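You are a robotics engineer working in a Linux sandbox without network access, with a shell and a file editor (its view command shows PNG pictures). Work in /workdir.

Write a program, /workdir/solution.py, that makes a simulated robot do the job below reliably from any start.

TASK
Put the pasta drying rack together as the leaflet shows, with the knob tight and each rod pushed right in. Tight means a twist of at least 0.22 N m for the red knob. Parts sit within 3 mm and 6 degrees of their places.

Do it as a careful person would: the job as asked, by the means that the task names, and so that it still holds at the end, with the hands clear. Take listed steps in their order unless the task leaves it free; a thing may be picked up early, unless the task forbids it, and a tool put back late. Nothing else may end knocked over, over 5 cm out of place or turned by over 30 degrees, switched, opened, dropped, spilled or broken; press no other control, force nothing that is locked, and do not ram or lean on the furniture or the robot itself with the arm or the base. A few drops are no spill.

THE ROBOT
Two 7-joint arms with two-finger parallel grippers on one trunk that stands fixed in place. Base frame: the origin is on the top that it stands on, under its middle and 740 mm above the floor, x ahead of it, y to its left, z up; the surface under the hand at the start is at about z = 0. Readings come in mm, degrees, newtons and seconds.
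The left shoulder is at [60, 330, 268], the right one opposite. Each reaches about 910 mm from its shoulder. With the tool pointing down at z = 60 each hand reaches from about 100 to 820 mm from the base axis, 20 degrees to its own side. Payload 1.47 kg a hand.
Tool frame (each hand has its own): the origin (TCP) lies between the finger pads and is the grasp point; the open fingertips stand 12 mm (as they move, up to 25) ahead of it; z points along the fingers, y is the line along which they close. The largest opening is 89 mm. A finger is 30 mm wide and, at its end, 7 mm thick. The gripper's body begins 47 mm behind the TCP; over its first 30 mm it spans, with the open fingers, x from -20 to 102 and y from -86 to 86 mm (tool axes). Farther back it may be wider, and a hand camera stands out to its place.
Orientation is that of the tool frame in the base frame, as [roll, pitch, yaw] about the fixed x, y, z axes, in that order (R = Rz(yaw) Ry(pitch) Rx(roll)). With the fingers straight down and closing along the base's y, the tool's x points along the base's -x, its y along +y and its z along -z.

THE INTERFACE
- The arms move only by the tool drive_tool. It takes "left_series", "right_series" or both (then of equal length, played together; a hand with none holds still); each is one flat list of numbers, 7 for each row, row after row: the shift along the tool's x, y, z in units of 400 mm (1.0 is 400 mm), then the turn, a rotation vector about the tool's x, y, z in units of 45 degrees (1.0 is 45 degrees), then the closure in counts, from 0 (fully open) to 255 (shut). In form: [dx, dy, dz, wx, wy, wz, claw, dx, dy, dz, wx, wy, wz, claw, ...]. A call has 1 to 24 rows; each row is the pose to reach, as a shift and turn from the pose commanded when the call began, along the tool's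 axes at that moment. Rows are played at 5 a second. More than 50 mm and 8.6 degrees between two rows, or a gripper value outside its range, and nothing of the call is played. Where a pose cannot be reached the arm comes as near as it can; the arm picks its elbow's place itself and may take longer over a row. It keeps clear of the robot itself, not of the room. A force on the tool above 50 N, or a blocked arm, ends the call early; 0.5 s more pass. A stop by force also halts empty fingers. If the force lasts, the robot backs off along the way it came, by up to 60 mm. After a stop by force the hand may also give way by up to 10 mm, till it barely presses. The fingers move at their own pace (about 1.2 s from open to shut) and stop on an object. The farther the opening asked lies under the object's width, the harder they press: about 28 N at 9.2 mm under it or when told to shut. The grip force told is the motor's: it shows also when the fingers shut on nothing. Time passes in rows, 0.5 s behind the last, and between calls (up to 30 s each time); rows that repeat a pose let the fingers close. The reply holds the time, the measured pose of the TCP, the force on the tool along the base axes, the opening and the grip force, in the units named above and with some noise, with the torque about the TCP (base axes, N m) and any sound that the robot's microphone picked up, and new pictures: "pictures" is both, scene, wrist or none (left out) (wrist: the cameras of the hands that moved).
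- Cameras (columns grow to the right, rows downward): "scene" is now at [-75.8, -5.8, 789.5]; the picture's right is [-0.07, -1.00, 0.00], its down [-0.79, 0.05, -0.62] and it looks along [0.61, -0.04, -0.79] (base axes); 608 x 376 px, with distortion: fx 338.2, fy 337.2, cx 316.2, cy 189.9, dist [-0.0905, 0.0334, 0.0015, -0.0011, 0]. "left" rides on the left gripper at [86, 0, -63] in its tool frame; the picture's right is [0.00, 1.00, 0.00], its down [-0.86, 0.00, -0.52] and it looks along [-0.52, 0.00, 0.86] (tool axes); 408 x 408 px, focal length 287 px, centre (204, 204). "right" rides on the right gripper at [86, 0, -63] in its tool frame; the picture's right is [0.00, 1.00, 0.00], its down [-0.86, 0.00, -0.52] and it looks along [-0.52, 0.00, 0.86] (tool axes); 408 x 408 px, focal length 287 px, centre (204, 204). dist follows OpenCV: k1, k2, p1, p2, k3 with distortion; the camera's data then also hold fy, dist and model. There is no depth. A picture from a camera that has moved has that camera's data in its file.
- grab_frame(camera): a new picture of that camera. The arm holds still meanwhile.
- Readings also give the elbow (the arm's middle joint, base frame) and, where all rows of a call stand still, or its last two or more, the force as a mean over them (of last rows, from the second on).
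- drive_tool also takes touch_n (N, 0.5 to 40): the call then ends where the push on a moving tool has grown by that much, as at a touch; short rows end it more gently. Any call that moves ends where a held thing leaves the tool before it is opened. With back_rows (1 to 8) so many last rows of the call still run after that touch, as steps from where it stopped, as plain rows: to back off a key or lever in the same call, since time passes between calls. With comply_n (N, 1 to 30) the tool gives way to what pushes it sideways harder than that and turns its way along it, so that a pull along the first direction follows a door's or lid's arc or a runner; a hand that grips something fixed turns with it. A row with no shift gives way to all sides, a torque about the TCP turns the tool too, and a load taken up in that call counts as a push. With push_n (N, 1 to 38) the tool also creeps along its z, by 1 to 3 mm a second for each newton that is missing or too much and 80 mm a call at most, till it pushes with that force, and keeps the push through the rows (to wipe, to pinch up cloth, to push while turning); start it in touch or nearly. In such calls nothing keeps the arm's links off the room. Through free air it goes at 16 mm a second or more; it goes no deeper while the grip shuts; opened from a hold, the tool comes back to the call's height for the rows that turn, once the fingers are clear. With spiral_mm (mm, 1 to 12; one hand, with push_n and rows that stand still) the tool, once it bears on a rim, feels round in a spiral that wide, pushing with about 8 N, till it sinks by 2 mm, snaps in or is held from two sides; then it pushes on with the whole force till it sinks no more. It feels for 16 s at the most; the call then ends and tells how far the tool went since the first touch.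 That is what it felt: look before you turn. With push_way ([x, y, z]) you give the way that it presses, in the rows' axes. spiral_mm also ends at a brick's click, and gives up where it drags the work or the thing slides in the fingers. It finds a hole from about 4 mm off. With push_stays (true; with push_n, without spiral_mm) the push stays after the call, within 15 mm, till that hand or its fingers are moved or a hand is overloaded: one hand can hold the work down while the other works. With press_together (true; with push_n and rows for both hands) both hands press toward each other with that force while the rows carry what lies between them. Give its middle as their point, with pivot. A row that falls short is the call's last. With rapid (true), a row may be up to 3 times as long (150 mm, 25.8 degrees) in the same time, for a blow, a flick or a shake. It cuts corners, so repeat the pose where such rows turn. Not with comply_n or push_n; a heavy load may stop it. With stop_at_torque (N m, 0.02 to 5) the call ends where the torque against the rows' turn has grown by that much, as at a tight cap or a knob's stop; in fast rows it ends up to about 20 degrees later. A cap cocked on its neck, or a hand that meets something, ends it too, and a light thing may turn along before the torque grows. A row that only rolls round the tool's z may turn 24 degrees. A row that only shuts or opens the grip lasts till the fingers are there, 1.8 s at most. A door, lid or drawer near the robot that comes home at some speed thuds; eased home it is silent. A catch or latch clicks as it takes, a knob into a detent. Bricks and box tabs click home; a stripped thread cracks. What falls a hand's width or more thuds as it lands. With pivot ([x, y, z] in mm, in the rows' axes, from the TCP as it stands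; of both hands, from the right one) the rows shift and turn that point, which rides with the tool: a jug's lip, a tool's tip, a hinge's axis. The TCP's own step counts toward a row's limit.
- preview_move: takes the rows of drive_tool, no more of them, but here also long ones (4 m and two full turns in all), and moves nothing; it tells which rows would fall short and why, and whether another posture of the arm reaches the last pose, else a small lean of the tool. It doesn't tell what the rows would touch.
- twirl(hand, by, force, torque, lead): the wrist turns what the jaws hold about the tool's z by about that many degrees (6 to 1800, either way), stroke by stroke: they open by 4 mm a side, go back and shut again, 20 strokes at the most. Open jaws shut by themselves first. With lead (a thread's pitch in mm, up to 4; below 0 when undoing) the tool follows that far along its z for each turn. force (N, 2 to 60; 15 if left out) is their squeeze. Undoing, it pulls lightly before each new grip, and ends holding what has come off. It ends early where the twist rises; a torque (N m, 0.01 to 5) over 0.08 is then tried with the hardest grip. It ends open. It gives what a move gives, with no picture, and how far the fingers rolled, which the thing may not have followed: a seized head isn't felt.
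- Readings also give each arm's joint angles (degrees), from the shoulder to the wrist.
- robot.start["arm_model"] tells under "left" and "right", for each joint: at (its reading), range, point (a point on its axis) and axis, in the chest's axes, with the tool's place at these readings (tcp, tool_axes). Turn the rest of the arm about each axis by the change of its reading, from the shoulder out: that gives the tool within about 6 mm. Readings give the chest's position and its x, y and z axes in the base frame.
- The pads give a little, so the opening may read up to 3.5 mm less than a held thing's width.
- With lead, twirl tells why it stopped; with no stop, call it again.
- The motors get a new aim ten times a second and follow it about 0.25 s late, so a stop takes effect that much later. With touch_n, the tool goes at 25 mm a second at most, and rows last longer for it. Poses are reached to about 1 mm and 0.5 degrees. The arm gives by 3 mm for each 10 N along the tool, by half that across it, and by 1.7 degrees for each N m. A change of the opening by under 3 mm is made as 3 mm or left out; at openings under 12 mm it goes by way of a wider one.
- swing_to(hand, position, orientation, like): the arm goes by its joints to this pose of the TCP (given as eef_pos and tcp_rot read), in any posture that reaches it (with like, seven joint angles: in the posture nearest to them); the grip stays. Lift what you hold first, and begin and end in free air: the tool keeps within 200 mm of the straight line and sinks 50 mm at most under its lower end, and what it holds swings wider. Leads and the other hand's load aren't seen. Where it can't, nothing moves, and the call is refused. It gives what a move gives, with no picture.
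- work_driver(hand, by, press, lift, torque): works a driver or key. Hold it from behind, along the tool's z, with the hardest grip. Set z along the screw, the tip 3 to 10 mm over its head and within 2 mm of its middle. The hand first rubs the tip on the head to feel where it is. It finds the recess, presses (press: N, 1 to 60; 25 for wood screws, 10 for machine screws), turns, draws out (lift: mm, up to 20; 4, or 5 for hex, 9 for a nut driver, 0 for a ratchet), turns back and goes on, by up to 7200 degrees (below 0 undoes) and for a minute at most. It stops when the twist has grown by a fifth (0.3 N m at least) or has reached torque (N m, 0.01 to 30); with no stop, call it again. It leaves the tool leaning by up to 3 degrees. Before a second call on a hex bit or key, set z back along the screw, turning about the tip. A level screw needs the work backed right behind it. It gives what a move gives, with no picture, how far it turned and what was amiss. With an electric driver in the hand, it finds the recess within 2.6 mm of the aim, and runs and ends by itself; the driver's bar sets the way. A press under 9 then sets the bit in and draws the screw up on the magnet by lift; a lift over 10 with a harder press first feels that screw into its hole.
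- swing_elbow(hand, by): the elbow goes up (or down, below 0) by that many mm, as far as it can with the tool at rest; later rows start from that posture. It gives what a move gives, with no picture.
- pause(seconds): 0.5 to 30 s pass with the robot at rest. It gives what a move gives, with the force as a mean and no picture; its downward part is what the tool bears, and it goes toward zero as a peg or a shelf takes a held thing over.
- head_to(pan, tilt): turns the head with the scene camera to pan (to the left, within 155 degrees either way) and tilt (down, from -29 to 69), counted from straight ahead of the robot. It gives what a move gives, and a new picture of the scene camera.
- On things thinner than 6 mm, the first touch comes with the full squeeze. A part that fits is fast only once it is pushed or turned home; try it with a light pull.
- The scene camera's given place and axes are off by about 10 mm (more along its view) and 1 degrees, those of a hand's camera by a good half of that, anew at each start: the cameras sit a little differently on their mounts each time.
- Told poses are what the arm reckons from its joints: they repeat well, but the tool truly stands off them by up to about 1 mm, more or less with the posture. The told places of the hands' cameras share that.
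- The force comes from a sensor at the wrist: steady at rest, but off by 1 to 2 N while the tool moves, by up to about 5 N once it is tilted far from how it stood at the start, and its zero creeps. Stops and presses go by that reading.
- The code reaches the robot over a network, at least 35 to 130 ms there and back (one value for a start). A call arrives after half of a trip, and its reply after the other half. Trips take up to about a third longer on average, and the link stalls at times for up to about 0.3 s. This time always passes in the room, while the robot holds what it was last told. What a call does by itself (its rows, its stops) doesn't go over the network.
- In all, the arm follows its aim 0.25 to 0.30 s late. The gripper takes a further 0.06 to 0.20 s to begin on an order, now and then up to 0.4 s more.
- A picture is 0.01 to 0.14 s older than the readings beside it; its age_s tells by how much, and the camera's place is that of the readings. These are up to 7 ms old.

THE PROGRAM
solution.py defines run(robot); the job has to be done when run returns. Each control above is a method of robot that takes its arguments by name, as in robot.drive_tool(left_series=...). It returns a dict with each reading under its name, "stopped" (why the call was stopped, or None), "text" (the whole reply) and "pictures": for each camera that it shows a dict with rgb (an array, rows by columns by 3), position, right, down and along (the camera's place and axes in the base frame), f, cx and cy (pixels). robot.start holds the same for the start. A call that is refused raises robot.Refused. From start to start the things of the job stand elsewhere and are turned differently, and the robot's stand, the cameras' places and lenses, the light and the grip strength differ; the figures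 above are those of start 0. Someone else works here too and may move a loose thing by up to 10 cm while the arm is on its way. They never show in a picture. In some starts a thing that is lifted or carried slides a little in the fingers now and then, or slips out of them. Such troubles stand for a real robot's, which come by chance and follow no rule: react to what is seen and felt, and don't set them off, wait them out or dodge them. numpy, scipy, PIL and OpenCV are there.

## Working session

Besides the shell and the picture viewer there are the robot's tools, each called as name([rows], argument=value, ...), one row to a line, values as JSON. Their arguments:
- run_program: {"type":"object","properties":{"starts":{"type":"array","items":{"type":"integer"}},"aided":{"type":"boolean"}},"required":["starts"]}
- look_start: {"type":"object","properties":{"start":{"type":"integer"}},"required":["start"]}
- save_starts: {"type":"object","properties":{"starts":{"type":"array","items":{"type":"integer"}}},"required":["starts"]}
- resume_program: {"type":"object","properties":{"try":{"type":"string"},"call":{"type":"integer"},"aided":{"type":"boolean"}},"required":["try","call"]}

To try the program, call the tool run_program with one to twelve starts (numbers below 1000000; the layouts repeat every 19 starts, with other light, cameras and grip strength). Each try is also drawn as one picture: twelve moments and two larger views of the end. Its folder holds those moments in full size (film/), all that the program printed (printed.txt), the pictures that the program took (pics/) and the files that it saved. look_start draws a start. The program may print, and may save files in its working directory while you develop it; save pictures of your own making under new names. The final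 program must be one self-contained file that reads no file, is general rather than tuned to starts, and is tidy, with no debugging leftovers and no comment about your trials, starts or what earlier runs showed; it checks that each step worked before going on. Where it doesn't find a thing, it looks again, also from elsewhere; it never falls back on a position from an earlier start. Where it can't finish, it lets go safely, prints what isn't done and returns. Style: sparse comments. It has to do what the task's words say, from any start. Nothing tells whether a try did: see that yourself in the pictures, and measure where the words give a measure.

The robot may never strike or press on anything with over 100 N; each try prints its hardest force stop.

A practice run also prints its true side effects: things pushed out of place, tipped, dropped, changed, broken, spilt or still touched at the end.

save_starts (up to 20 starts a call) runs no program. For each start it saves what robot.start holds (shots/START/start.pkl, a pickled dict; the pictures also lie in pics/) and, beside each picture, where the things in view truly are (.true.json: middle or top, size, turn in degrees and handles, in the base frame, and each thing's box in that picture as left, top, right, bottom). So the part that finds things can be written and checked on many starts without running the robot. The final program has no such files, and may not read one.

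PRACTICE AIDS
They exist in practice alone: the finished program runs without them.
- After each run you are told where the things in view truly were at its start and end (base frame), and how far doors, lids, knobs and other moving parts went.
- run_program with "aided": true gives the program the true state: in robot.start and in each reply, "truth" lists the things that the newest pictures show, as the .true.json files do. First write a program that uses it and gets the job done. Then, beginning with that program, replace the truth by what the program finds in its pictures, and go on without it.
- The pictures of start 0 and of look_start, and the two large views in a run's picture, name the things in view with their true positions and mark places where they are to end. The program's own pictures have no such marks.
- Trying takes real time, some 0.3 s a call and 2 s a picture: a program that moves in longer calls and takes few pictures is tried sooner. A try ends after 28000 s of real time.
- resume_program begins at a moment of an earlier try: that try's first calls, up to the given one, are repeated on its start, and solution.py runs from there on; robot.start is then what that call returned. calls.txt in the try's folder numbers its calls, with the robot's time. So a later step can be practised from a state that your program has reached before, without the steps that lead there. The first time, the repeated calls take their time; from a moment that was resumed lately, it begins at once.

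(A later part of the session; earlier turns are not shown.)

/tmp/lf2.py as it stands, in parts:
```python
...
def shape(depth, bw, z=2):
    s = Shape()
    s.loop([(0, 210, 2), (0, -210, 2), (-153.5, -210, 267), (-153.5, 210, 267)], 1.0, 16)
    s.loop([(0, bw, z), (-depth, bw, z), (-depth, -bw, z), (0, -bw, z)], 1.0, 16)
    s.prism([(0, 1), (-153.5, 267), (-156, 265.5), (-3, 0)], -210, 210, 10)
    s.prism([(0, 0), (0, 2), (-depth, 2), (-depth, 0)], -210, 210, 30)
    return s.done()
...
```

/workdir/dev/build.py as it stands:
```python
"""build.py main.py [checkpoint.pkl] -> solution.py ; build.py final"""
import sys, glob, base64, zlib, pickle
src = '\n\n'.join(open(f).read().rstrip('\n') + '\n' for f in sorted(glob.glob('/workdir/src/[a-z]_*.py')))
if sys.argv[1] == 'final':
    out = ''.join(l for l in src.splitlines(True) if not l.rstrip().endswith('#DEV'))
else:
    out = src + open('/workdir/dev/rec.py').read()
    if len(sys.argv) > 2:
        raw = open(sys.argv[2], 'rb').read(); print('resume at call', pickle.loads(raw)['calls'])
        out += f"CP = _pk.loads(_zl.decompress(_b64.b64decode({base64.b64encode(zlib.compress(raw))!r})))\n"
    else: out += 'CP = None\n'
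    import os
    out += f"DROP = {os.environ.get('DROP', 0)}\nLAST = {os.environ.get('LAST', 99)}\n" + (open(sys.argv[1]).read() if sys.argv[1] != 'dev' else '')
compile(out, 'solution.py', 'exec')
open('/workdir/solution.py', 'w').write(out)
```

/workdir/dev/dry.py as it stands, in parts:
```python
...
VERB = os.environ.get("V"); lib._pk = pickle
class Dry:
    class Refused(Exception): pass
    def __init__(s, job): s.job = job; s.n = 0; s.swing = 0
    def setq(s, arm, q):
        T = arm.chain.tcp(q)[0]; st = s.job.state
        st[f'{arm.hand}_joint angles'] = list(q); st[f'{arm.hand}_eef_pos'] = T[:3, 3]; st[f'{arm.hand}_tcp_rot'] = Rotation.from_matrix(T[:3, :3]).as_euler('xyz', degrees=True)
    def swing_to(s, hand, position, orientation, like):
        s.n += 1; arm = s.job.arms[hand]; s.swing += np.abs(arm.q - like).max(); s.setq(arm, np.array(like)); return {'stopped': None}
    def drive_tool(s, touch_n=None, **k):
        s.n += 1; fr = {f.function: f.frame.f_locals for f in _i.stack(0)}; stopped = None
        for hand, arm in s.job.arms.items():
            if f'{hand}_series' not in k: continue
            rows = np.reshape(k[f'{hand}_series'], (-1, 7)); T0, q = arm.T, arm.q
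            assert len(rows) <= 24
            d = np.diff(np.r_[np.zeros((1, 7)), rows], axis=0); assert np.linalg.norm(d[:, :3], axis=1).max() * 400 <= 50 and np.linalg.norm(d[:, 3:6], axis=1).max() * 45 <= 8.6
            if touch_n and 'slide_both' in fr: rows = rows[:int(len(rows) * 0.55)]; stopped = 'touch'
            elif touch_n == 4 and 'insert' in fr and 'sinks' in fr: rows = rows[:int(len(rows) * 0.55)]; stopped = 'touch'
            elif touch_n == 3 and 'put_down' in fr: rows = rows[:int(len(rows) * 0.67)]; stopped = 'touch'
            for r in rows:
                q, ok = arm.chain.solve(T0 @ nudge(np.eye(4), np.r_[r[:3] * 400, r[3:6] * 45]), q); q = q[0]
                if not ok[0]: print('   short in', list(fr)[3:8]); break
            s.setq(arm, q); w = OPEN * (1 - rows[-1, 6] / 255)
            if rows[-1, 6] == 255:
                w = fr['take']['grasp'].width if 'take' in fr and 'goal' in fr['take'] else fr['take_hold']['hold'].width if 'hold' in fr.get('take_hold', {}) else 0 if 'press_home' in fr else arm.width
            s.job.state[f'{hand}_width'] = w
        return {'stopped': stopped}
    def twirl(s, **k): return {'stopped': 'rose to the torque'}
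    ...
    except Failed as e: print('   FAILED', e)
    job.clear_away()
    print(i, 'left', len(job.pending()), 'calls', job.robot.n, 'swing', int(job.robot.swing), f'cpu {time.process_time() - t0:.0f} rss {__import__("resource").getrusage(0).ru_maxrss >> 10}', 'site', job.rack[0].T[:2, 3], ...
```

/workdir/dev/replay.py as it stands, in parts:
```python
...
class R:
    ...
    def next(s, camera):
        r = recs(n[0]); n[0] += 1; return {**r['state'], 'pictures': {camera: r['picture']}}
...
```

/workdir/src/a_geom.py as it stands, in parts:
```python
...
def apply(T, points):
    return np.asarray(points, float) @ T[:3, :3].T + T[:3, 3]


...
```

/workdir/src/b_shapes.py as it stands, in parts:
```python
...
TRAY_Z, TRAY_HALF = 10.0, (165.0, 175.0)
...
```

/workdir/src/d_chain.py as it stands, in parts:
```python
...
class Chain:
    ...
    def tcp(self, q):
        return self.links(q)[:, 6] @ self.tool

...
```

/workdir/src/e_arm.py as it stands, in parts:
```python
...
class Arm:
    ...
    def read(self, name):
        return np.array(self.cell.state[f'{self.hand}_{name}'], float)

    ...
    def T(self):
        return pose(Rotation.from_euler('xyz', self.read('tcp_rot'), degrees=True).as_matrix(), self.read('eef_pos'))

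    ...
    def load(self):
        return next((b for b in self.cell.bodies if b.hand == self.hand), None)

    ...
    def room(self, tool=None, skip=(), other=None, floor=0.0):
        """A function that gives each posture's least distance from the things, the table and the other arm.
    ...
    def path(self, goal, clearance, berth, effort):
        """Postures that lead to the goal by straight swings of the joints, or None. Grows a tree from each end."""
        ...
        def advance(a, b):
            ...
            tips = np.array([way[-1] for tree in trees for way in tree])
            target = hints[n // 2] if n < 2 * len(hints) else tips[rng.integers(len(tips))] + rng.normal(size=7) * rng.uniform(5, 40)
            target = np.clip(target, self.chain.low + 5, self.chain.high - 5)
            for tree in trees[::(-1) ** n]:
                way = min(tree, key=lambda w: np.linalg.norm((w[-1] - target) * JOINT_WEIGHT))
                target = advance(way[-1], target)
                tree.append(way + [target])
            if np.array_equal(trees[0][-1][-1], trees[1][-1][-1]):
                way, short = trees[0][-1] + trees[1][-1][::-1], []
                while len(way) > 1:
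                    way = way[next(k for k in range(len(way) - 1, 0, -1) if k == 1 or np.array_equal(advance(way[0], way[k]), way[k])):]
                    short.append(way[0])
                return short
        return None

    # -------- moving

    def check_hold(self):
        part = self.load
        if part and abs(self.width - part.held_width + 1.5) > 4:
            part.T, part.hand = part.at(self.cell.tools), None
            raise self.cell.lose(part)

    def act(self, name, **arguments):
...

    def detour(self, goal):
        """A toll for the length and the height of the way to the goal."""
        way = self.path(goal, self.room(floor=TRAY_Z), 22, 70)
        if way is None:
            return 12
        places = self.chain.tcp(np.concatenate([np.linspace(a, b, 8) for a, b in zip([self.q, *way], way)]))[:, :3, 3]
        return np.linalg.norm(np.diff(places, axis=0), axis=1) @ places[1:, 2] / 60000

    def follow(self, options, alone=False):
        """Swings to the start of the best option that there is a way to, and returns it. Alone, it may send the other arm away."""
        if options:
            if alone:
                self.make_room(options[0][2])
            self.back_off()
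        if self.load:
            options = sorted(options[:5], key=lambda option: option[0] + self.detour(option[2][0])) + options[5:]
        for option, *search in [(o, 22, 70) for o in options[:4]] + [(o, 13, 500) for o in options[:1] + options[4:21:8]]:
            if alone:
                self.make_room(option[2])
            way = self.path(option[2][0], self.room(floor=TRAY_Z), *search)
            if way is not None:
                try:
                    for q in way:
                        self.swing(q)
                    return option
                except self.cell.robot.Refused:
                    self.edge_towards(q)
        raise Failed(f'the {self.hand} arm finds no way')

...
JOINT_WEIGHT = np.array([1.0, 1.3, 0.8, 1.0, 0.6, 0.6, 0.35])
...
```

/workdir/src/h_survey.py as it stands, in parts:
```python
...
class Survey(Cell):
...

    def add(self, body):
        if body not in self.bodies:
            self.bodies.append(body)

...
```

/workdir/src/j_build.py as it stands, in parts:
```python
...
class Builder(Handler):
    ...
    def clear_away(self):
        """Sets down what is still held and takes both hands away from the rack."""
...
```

```bash
cd /workdir; python3 - <<'EOF'
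import re
p='src/e_arm.py'; s=open(p).read()
old=s[s.index("                way, short = trees[0][-1] + trees[1][-1][::-1], []"):s.index("    # -------- moving")]
new='''                return self.tidy(trees[0][-1] + trees[1][-1][::-1], lambda a, b: np.array_equal(advance(a, b), b))[1:]
        return None

    def tidy(self, way, clear):
        """Drops the postures that the way does not need. With a load, bends it by trial to where that is safer."""
        short, rng = way[:1], np.random.default_rng(0)
        while len(way) > 1:
            way = way[next(k for k in range(len(way) - 1, 0, -1) if k == 1 or clear(way[0], way[k])):]
            short.append(way[0])
        for _ in range(10 if self.load else 0):
            trials = []
            for a in rng.integers(len(short) - 1, size=60):
                b = min(a + rng.integers(1, 3), len(short) - 1)
                via = short[a + 1] + rng.uniform(0, 0.8) * (short[rng.choice([a, b])] - short[a + 1])
                via = np.clip(via + rng.normal(size=7) * rng.uniform(2, 15) / JOINT_WEIGHT, self.chain.low + 8, self.chain.high - 8)
                trials.append((self.toll([*short[:a + 1], via, *short[b:]]), a, via, b))
            for toll, a, via, b in sorted(trials, key=lambda trial: trial[0])[:12]:
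                if toll < self.toll(short) - 0.1 and clear(short[a], via) and clear(via, short[b]):
                    short[a + 1:b] = [via]
                    break
        return short

    def toll(self, way):
        """What it costs to carry the load through these postures: more if it passes high, or near the table's edge."""
        q = np.linspace(way[:-1], way[1:], 8, axis=1).reshape(-1, 7)
        places = self.chain.tcp(q)[:, :3] @ self.load.T @ [*self.load.shape.middle, 1]
        steps = np.linalg.norm(np.diff(places, axis=0), axis=1) + np.abs(np.diff(q, axis=0)).max(1)
        heights = np.maximum(places[1:, 2], 0)
        falls = np.exp(-self.cell.to_edge(places[1:]) / (20 + 0.3 * heights))
        return steps @ (heights / 80000 + np.minimum(falls, 3) / 60) + 0.3 * len(way)

'''
s=s.replace(old,new)
old=s[s.index("    def detour(self, goal):"):s.index("    def follow(")]
new='''    def detour(self, goal):
        way = self.path(goal, self.room(floor=TRAY_Z), 22, 70)
        return 20 if way is None else self.toll([self.q, *way])

'''
s=s.replace(old,new)
open(p,'w').write(s)
p='src/h_survey.py'; s=open(p).read()
s=s.replace('''    def add(self, body):
''','''    def to_edge(self, points):
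        """How far the points are from the table's far edge, which runs close behind the trays."""
        trays = [tray.T[:3, 3] for tray in self.trays] or [apply(self.leaflet.T, (210, 0, 0))]
        return (np.mean(trays, 0) - points) @ self.leaflet.T[:3, 0] + TRAY_HALF[1] + 30

    def add(self, body):
''')
open(p,'w').write(s)
EOF
grep -n "TRAY_HALF" src/*.py | cut -c1-200; cat dev/lib.py | head -40; ls dev/cache | head -30 | tr '\n' ' '
```

```text
src/b_shapes.py:3:TRAY_Z, TRAY_HALF = 10.0, (165.0, 175.0)
src/b_shapes.py:227:    x, y = TRAY_HALF
src/c_vision.py:365:        z = np.where((np.abs(apply(inv(tray.T), points)[..., :2]) < TRAY_HALF).all(-1), TRAY_Z, z)
src/h_survey.py:33:        return (np.mean(trays, 0) - points) @ self.leaflet.T[:3, 0] + TRAY_HALF[1] + 30
src/j_build.py:56:                free = np.minimum(free, (np.abs(apply(inv(tray.T), points)[..., :2]) - TRAY_HALF).max(-1))
"""from lib import *  : loads all of src into this namespace, with helpers for offline work"""
import glob, pickle, sys, json, time, os
for _f in sorted(glob.glob('/workdir/src/[a-y]_*.py')):
    exec(compile(open(_f).read(), _f, 'exec'))
np.set_printoptions(precision=2, suppress=True, linewidth=200)
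note = print
class FakeRobot:
    class Refused(Exception): pass
    def __init__(s, start): s.start = start
def shot(i): return pickle.load(open(f'/workdir/shots/{i}/start.pkl', 'rb'))
def truth(i):
    seen = {}
    for c in ['scene', 'left', 'right']:
        for t in json.load(open(f'/workdir/shots/{i}/pics/000_{c}.true.json'))['things']: seen[(t['name'], tuple(t['centre']))] = t
    return list(seen.values())
def paint(view, bodies, scenery=(), sc=2, camera=None):
    im = cv2.resize(np.ascontiguousarray(view.rgb[..., ::-1]), None, fx=sc, fy=sc, interpolation=cv2.INTER_CUBIC)
    for k, b in enumerate(bodies):
        P = view.edges(b, scenery, camera)[0]
        for p in (view.project(P, camera)[0] + .5) * sc - .5: cv2.circle(im, tuple(np.round(p * 8).astype(int)), 8, [(0, 255, 0), (255, 255, 0), (255, 0, 255), (0, 255, 255)][k % 4], -1, cv2.LINE_AA, 3)
    return im
def mosaic(ims, cols, out='/tmp/s.png'):
    h = max(i.shape[0] for i in ims); w = max(i.shape[1] for i in ims)
    W = np.zeros(((len(ims) + cols - 1) // cols * h, cols * w, 3), np.uint8)
    for k, im in enumerate(ims): W[k // cols * h:k // cols * h + im.shape[0], k % cols * w:k % cols * w + im.shape[1]] = im
    cv2.imwrite(out, W)
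def rundir(i):
    return sorted(d for d in glob.glob(f'/workdir/runs/00[678]_start{i}'))[-1]
def load(d, numbers=None, cell=None, start=None):
    """views recorded in a run folder"""
    out = []
    for f in sorted(glob.glob(d + '/v*.pkl')):
        n = int(f[-7:-4])
        if numbers is not None and n not in numbers: continue
        r = pickle.load(open(f, 'rb'))
        if cell is None:
            cell = Cell(FakeRobot(shot(int(d.split('start')[-1].split('_')[0].strip('/')) % 19) if start is None else start))
        cell.state.update(r['state']); cell.mounts.update(r['mounts'])
        v = cell.view(r['picture'], r['hand']); v.rec = r; v.number = n; out.append(v)
    return cell, out
cal0.pkl cal1.pkl cal10.pkl cal11.pkl cal12.pkl cal13.pkl cal14.pkl cal15.pkl cal16.pkl cal17.pkl cal18.pkl cal2.pkl cal3.pkl cal4.pkl cal5.pkl cal6.pkl cal7.pkl cal8.pkl cal9.pkl start0 start1 start10 start11 start12 start13 start14 start15 start16 start17 start18 
```

```bash
cd /workdir/dev; python3 - <<'EOF'
s=open('dry.py').read()
s=s.replace("s.swing += np.abs(arm.q - like).max(); s.setq","s.swing += np.abs(arm.q - like).max(); laden(s, arm, np.array(like)); s.setq")
s=s.replace("class Dry:","""STAT = []
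def laden(s, arm, like):
    if not arm.load: return
    q = np.linspace(arm.q, like, 12); P = arm.chain.tcp(q)[:, :3] @ arm.load.T @ [*arm.load.shape.middle, 1]
    ds = np.linalg.norm(np.diff(P, axis=0), axis=1); d = s.job.to_edge(P[1:])
    STAT.append((ds.sum(), ds @ np.minimum(np.exp(-d / (20 + 0.3 * P[1:, 2])), 1), P[:, 2].max(), d.min(), np.abs(arm.q - like).max()))
    if VERB: print('      laden', arm.load.name, P[0].round(), P[-1].round(), np.round(STAT[-1]))
if os.environ.get('OLD'):
    def tidy(self, way, clear):
        short = way[:1]
        while len(way) > 1:
            way = way[next(k for k in range(len(way) - 1, 0, -1) if k == 1 or clear(way[0], way[k])):]
            short.append(way[0])
        return short
    def toll(self, way):
        places = self.chain.tcp(np.linspace(way[:-1], way[1:], 8, axis=1).reshape(-1, 7))[:, :3, 3]
        return np.linalg.norm(np.diff(places, axis=0), axis=1) @ places[1:, 2] / 60000
    Arm.tidy, Arm.toll = tidy, toll
class Dry:""")
s=s.replace("    job.clear_away()\n    print(i,","    job.clear_away(); S = np.array(STAT); STAT.clear()\n    print(i, f'laden swings {len(S)} length {S[:,0].sum():.0f} deg {S[:,4].sum():.0f} risk {S[:,1].sum():.0f} zmax {S[:,2].max():.0f} dmin {S[:,3].min():.0f} |',")
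open('dry.py','w').write(s)
EOF
export OMP_NUM_THREADS=1; (OLD=1 python3 dry.py 3 13 > /tmp/old.txt 2>&1 &); V=1 timeout 560 python3 dry.py 3 13 > /tmp/new.txt 2>&1; cat /tmp/old.txt; grep -v "^  \|^==" /tmp/new.txt
```

```text
3 laden swings 38 length 6251 deg 2156 risk 422 zmax 367 dmin 56 | left 0 calls 398 swing 7321 cpu 97 rss 135 site [481.39  37.64] 138
13 laden swings 31 length 6230 deg 1671 risk 1039 zmax 407 dmin 18 | left 0 calls 409 swing 8872 cpu 108 rss 143 site [503.65  -9.64] 90
3 laden swings 35 length 5174 deg 1622 risk 246 zmax 327 dmin 92 | left 0 calls 389 swing 6015 cpu 177 rss 135 site [481.39  37.64] 138
13 laden swings 32 length 5655 deg 1551 risk 665 zmax 327 dmin 18 | left 0 calls 408 swing 8614 cpu 166 rss 143 site [503.65  -9.64] 90
```

```bash
cd /workdir; grep "laden rod\|laden\b" /tmp/new.txt | grep -v swings | cut -c7-140 | awk 'NR<=70'
```

```text
laden notched foot [485.  22.  52.] [481.  38.  57.] [ 17.   0.  57. 233.  27.]
laden arched foot [ 385. -209.   76.] [ 392. -215.   92.] [ 18.   0.  92. 337.  19.]
laden arched foot [ 392. -215.   92.] [481.  38.  64.] [282.   1.  94. 235.  99.]
laden post [ 462. -227.   89.] [409.   2. 188.] [258.   2. 188. 271.  36.]
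laden post [409.   2. 188.] [481.  38. 197.] [ 93.   3. 197. 236.  91.]
laden pale hub [ 489. -133.  139.] [451. -27. 308.] [207.  13. 308. 233.  37.]
laden pale hub [451. -27. 308.] [481.  38. 327.] [ 74.   9. 327. 236.  18.]
laden collar [ 390. -115.   72.] [440. -31. 280.] [233.   6. 280. 280.  35.]
laden collar [440. -31. 280.] [481.  38. 316.] [ 89.   9. 316. 236.  31.]
laden dark hub [ 489. -133.   84.] [457. -23. 300.] [249.  13. 300. 229.  43.]
laden dark hub [457. -23. 300.] [481.  38. 327.] [ 71.   8. 327. 236.  22.]
laden washer [ 488. -109.   74.] [488. -94. 240.] [168.   7. 240. 226.  29.]
laden washer [488. -94. 240.] [481.  38. 310.] [150.  16. 310. 229.  36.]
laden knob [ 488. -112.   81.] [498. -30. 280.] [218.  13. 280. 214.  28.]
laden knob [498. -30. 280.] [481.  38. 324.] [ 83.  11. 324. 223.  21.]
laden rod 1 [473. 243.  83.] [586.  -7. 100.] [276.   8. 100. 134.  56.]
laden rod 1 [586.  -7. 100.] [602.  13. 107.] [ 39.   3. 107. 117.  57.]
laden rod 1 [602.  13. 107.] [588. -59. 174.] [100.  13. 174. 118.  22.]
laden rod 2 [473. 243.  83.] [374. 134. 174.] [173.   1. 174. 244.  39.]
laden rod 3 [473. 243.  83.] [578. 145. 174.] [171.  10. 174. 136.  65.]
laden rod 4 [473. 243.  83.] [372. 161. 251.] [214.   4. 251. 247. 164.]
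laden rod 4 [372. 161. 251.] [324. -29. 196.] [212.   4. 251. 335.  33.]
laden rod 4 [324. -29. 196.] [385. -69. 174.] [ 78.   1. 196. 337.  20.]
laden rod 5 [473. 243.  83.] [437. 221. 156.] [ 85.   1. 156. 239.  71.]
laden rod 5 [437. 221. 156.] [474. 181. 228.] [ 91.   4. 228. 238. 116.]
laden rod 6 [457. 256.  79.] [358. 270. 119.] [109.   0. 119. 260.  26.]
laden rod 6 [358. 270. 119.] [300. 147. 222.] [173.   1. 222. 353.  95.]
laden rod 6 [300. 147. 222.] [365.  15. 225.] [151.   2. 226. 354.  24.]
laden rod 6 [365.  15. 225.] [ 447. -118.  230.] [159.   5. 231. 278.  35.]
laden rod 6 [ 447. -118.  230.] [ 489. -106.  228.] [ 44.   3. 230. 235.  12.]
laden rod 7 [420. 240.  83.] [285. 227. 146.] [150.   0. 146. 300.  30.]
laden rod 7 [285. 227. 146.] [338.  30. 228.] [236.   1. 228. 380.  81.]
laden rod 8 [382. 239.  82.] [432. 259. 253.] [181.   4. 253. 276.  24.]
laden rod 8 [432. 259. 253.] [516. 209. 299.] [108.  12. 299. 195.  22.]
laden rod 8 [516. 209. 299.] [625.  45. 228.] [213.  59. 299.  92.  58.]
laden notched foot [464. -29.  52.] [504. -10.  57.] [ 44.   0.  57. 162.  23.]
laden arched foot [ 558. -280.   77.] [ 579. -220.   98.] [ 67.   0.  98. 238.   9.]
laden arched foot [ 579. -220.   98.] [504. -10.  64.] [227.   3.  98. 162.  13.]
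laden post [ 628. -249.   90.] [ 548. -209.  117.] [ 98.   1. 117. 224.  41.]
laden post [ 548. -209.  117.] [ 519. -183.  177.] [ 72.   1. 177. 256.  20.]
laden post [ 519. -183.  177.] [504. -10. 197.] [180.  11. 197. 162.  52.]
laden pale hub [ 854. -290.   70.] [ 545. -251.  143.] [329.  17. 143.  87.  43.]
laden pale hub [ 545. -251.  143.] [504. -10. 327.] [318.  40. 327. 162.  87.]
laden collar [620. -95.  65.] [ 522. -184.  232.] [214.  11. 232. 138.  21.]
laden collar [ 522. -184.  232.] [504. -10. 316.] [196.  27. 316. 162.  29.]
laden dark hub [ 612. -141.   84.] [ 528. -140.  306.] [247.  18. 306. 173. 157.]
laden dark hub [ 528. -140.  306.] [504. -10. 327.] [135.  27. 327. 162.   9.]
laden washer [ 597. -123.   74.] [ 529. -173.  112.] [ 94.   1. 112. 168.  48.]
laden washer [ 529. -173.  112.] [504. -10. 310.] [268.  33. 310. 162.  63.]
laden knob [ 599. -125.   81.] [ 546. -174.  219.] [159.   8. 219. 165.  38.]
laden knob [ 546. -174.  219.] [504. -10. 324.] [201.  33. 324. 162.  29.]
laden rod 1 [373. 148.  83.] [504. 134. 174.] [165.  26. 174.  70. 123.]
laden rod 8 [213.  16.  83.] [ 382. -132.  102.] [229.   0. 102. 330.  24.]
laden rod 8 [ 382. -132.  102.] [ 504. -154.  174.] [143.   2. 174. 254.  49.]
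laden rod 2 [373. 148.  83.] [360. -10. 174.] [198.   8. 174. 164. 125.]
laden rod 3 [359. 137.  83.] [359. 137. 243.] [162.  13. 243. 180.  30.]
laden rod 3 [359. 137. 243.] [537. 163. 286.] [187.  77. 286.  26.  29.]
laden rod 3 [537. 163. 286.] [648. -10. 174.] [234. 146. 286.  29.  35.]
laden rod 4 [329. 112. 123.] [248.  38. 154.] [115.   1. 154. 226.  49.]
laden rod 4 [248.  38. 154.] [ 297. -118.  159.] [169.   1. 159. 328.  61.]
laden rod 4 [ 297. -118.  159.] [ 402. -111.  228.] [127.   2. 228. 305.  46.]
laden rod 5 [300.  88. 138.] [456. 126. 233.] [189.  22. 233. 112.  33.]
laden rod 5 [456. 126. 233.] [605.  92. 228.] [155.  82. 238.  18.  34.]
laden rod 7 [242.  40. 138.] [309.  -7. 307.] [191.   6. 307. 307.  41.]
laden rod 7 [309.  -7. 307.] [ 512. -146.  268.] [252.  21. 307. 243.  30.]
laden rod 7 [ 512. -146.  268.] [ 605. -111.  228.] [108.  15. 268. 148.  22.]
laden rod 6 [246.  95. 148.] [402.  92. 228.] [181.  11. 228. 175. 139.]
```

```bash
cd /workdir/dev; export OMP_NUM_THREADS=1; (timeout 570 python3 dry.py 0 5 9 > /tmp/a.txt 2>&1 &); timeout 570 python3 dry.py 16 7 11 > /tmp/b.txt 2>&1; sleep 5; cut -c1-200 /tmp/a.txt /tmp/b.txt
```

```text
0 laden swings 36 length 5008 deg 1562 risk 270 zmax 332 dmin 99 | left 0 calls 395 swing 6116 cpu 160 rss 130 site [476.76  35.5 ] 135
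5 laden swings 33 length 5532 deg 1727 risk 629 zmax 408 dmin 50 | left 0 calls 393 swing 6670 cpu 188 rss 152 site [523.82  18.66] 138
9 laden swings 33 length 4992 deg 1645 risk 320 zmax 327 dmin 57 | left 0 calls 395 swing 6197 cpu 160 rss 153 site [476.8  34.8] 135
16 laden swings 34 length 5205 deg 1703 risk 452 zmax 327 dmin 54 | left 0 calls 396 swing 7608 cpu 204 rss 135 site [475.8  83.9] 45
7 laden swings 31 length 5216 deg 1565 risk 274 zmax 327 dmin 97 | left 0 calls 391 swing 6348 cpu 179 rss 136 site [476.48  32.65] 135
```

```bash
cd /workdir; mkdir -p bak/ctx15a && cp src/*.py bak/ctx15a/; python3 dev/build.py dev; wc -l solution.py; cat dev/sum.sh
```

```text
2504 solution.py
#!/bin/bash
# sum.sh NNN : mishaps and final numbers of a batch
for d in /workdir/runs/$1_*; do echo "== ${d##*_} dabs $(grep -c 'dab at' $d/notes.txt) refused $(grep -c REFUSED $d/notes.txt) $(grep final $d/notes.txt | tail -1 | sed 's/.*final//; s/  */ /g' | cut -c1-130)"; grep "MISHAP\|find \|touched\|wide\|Traceback" $d/notes.txt | sed 's/stopped.*measured one/left the tool/; s/is not where it should be/lost/' | cut -c1-130; done
```

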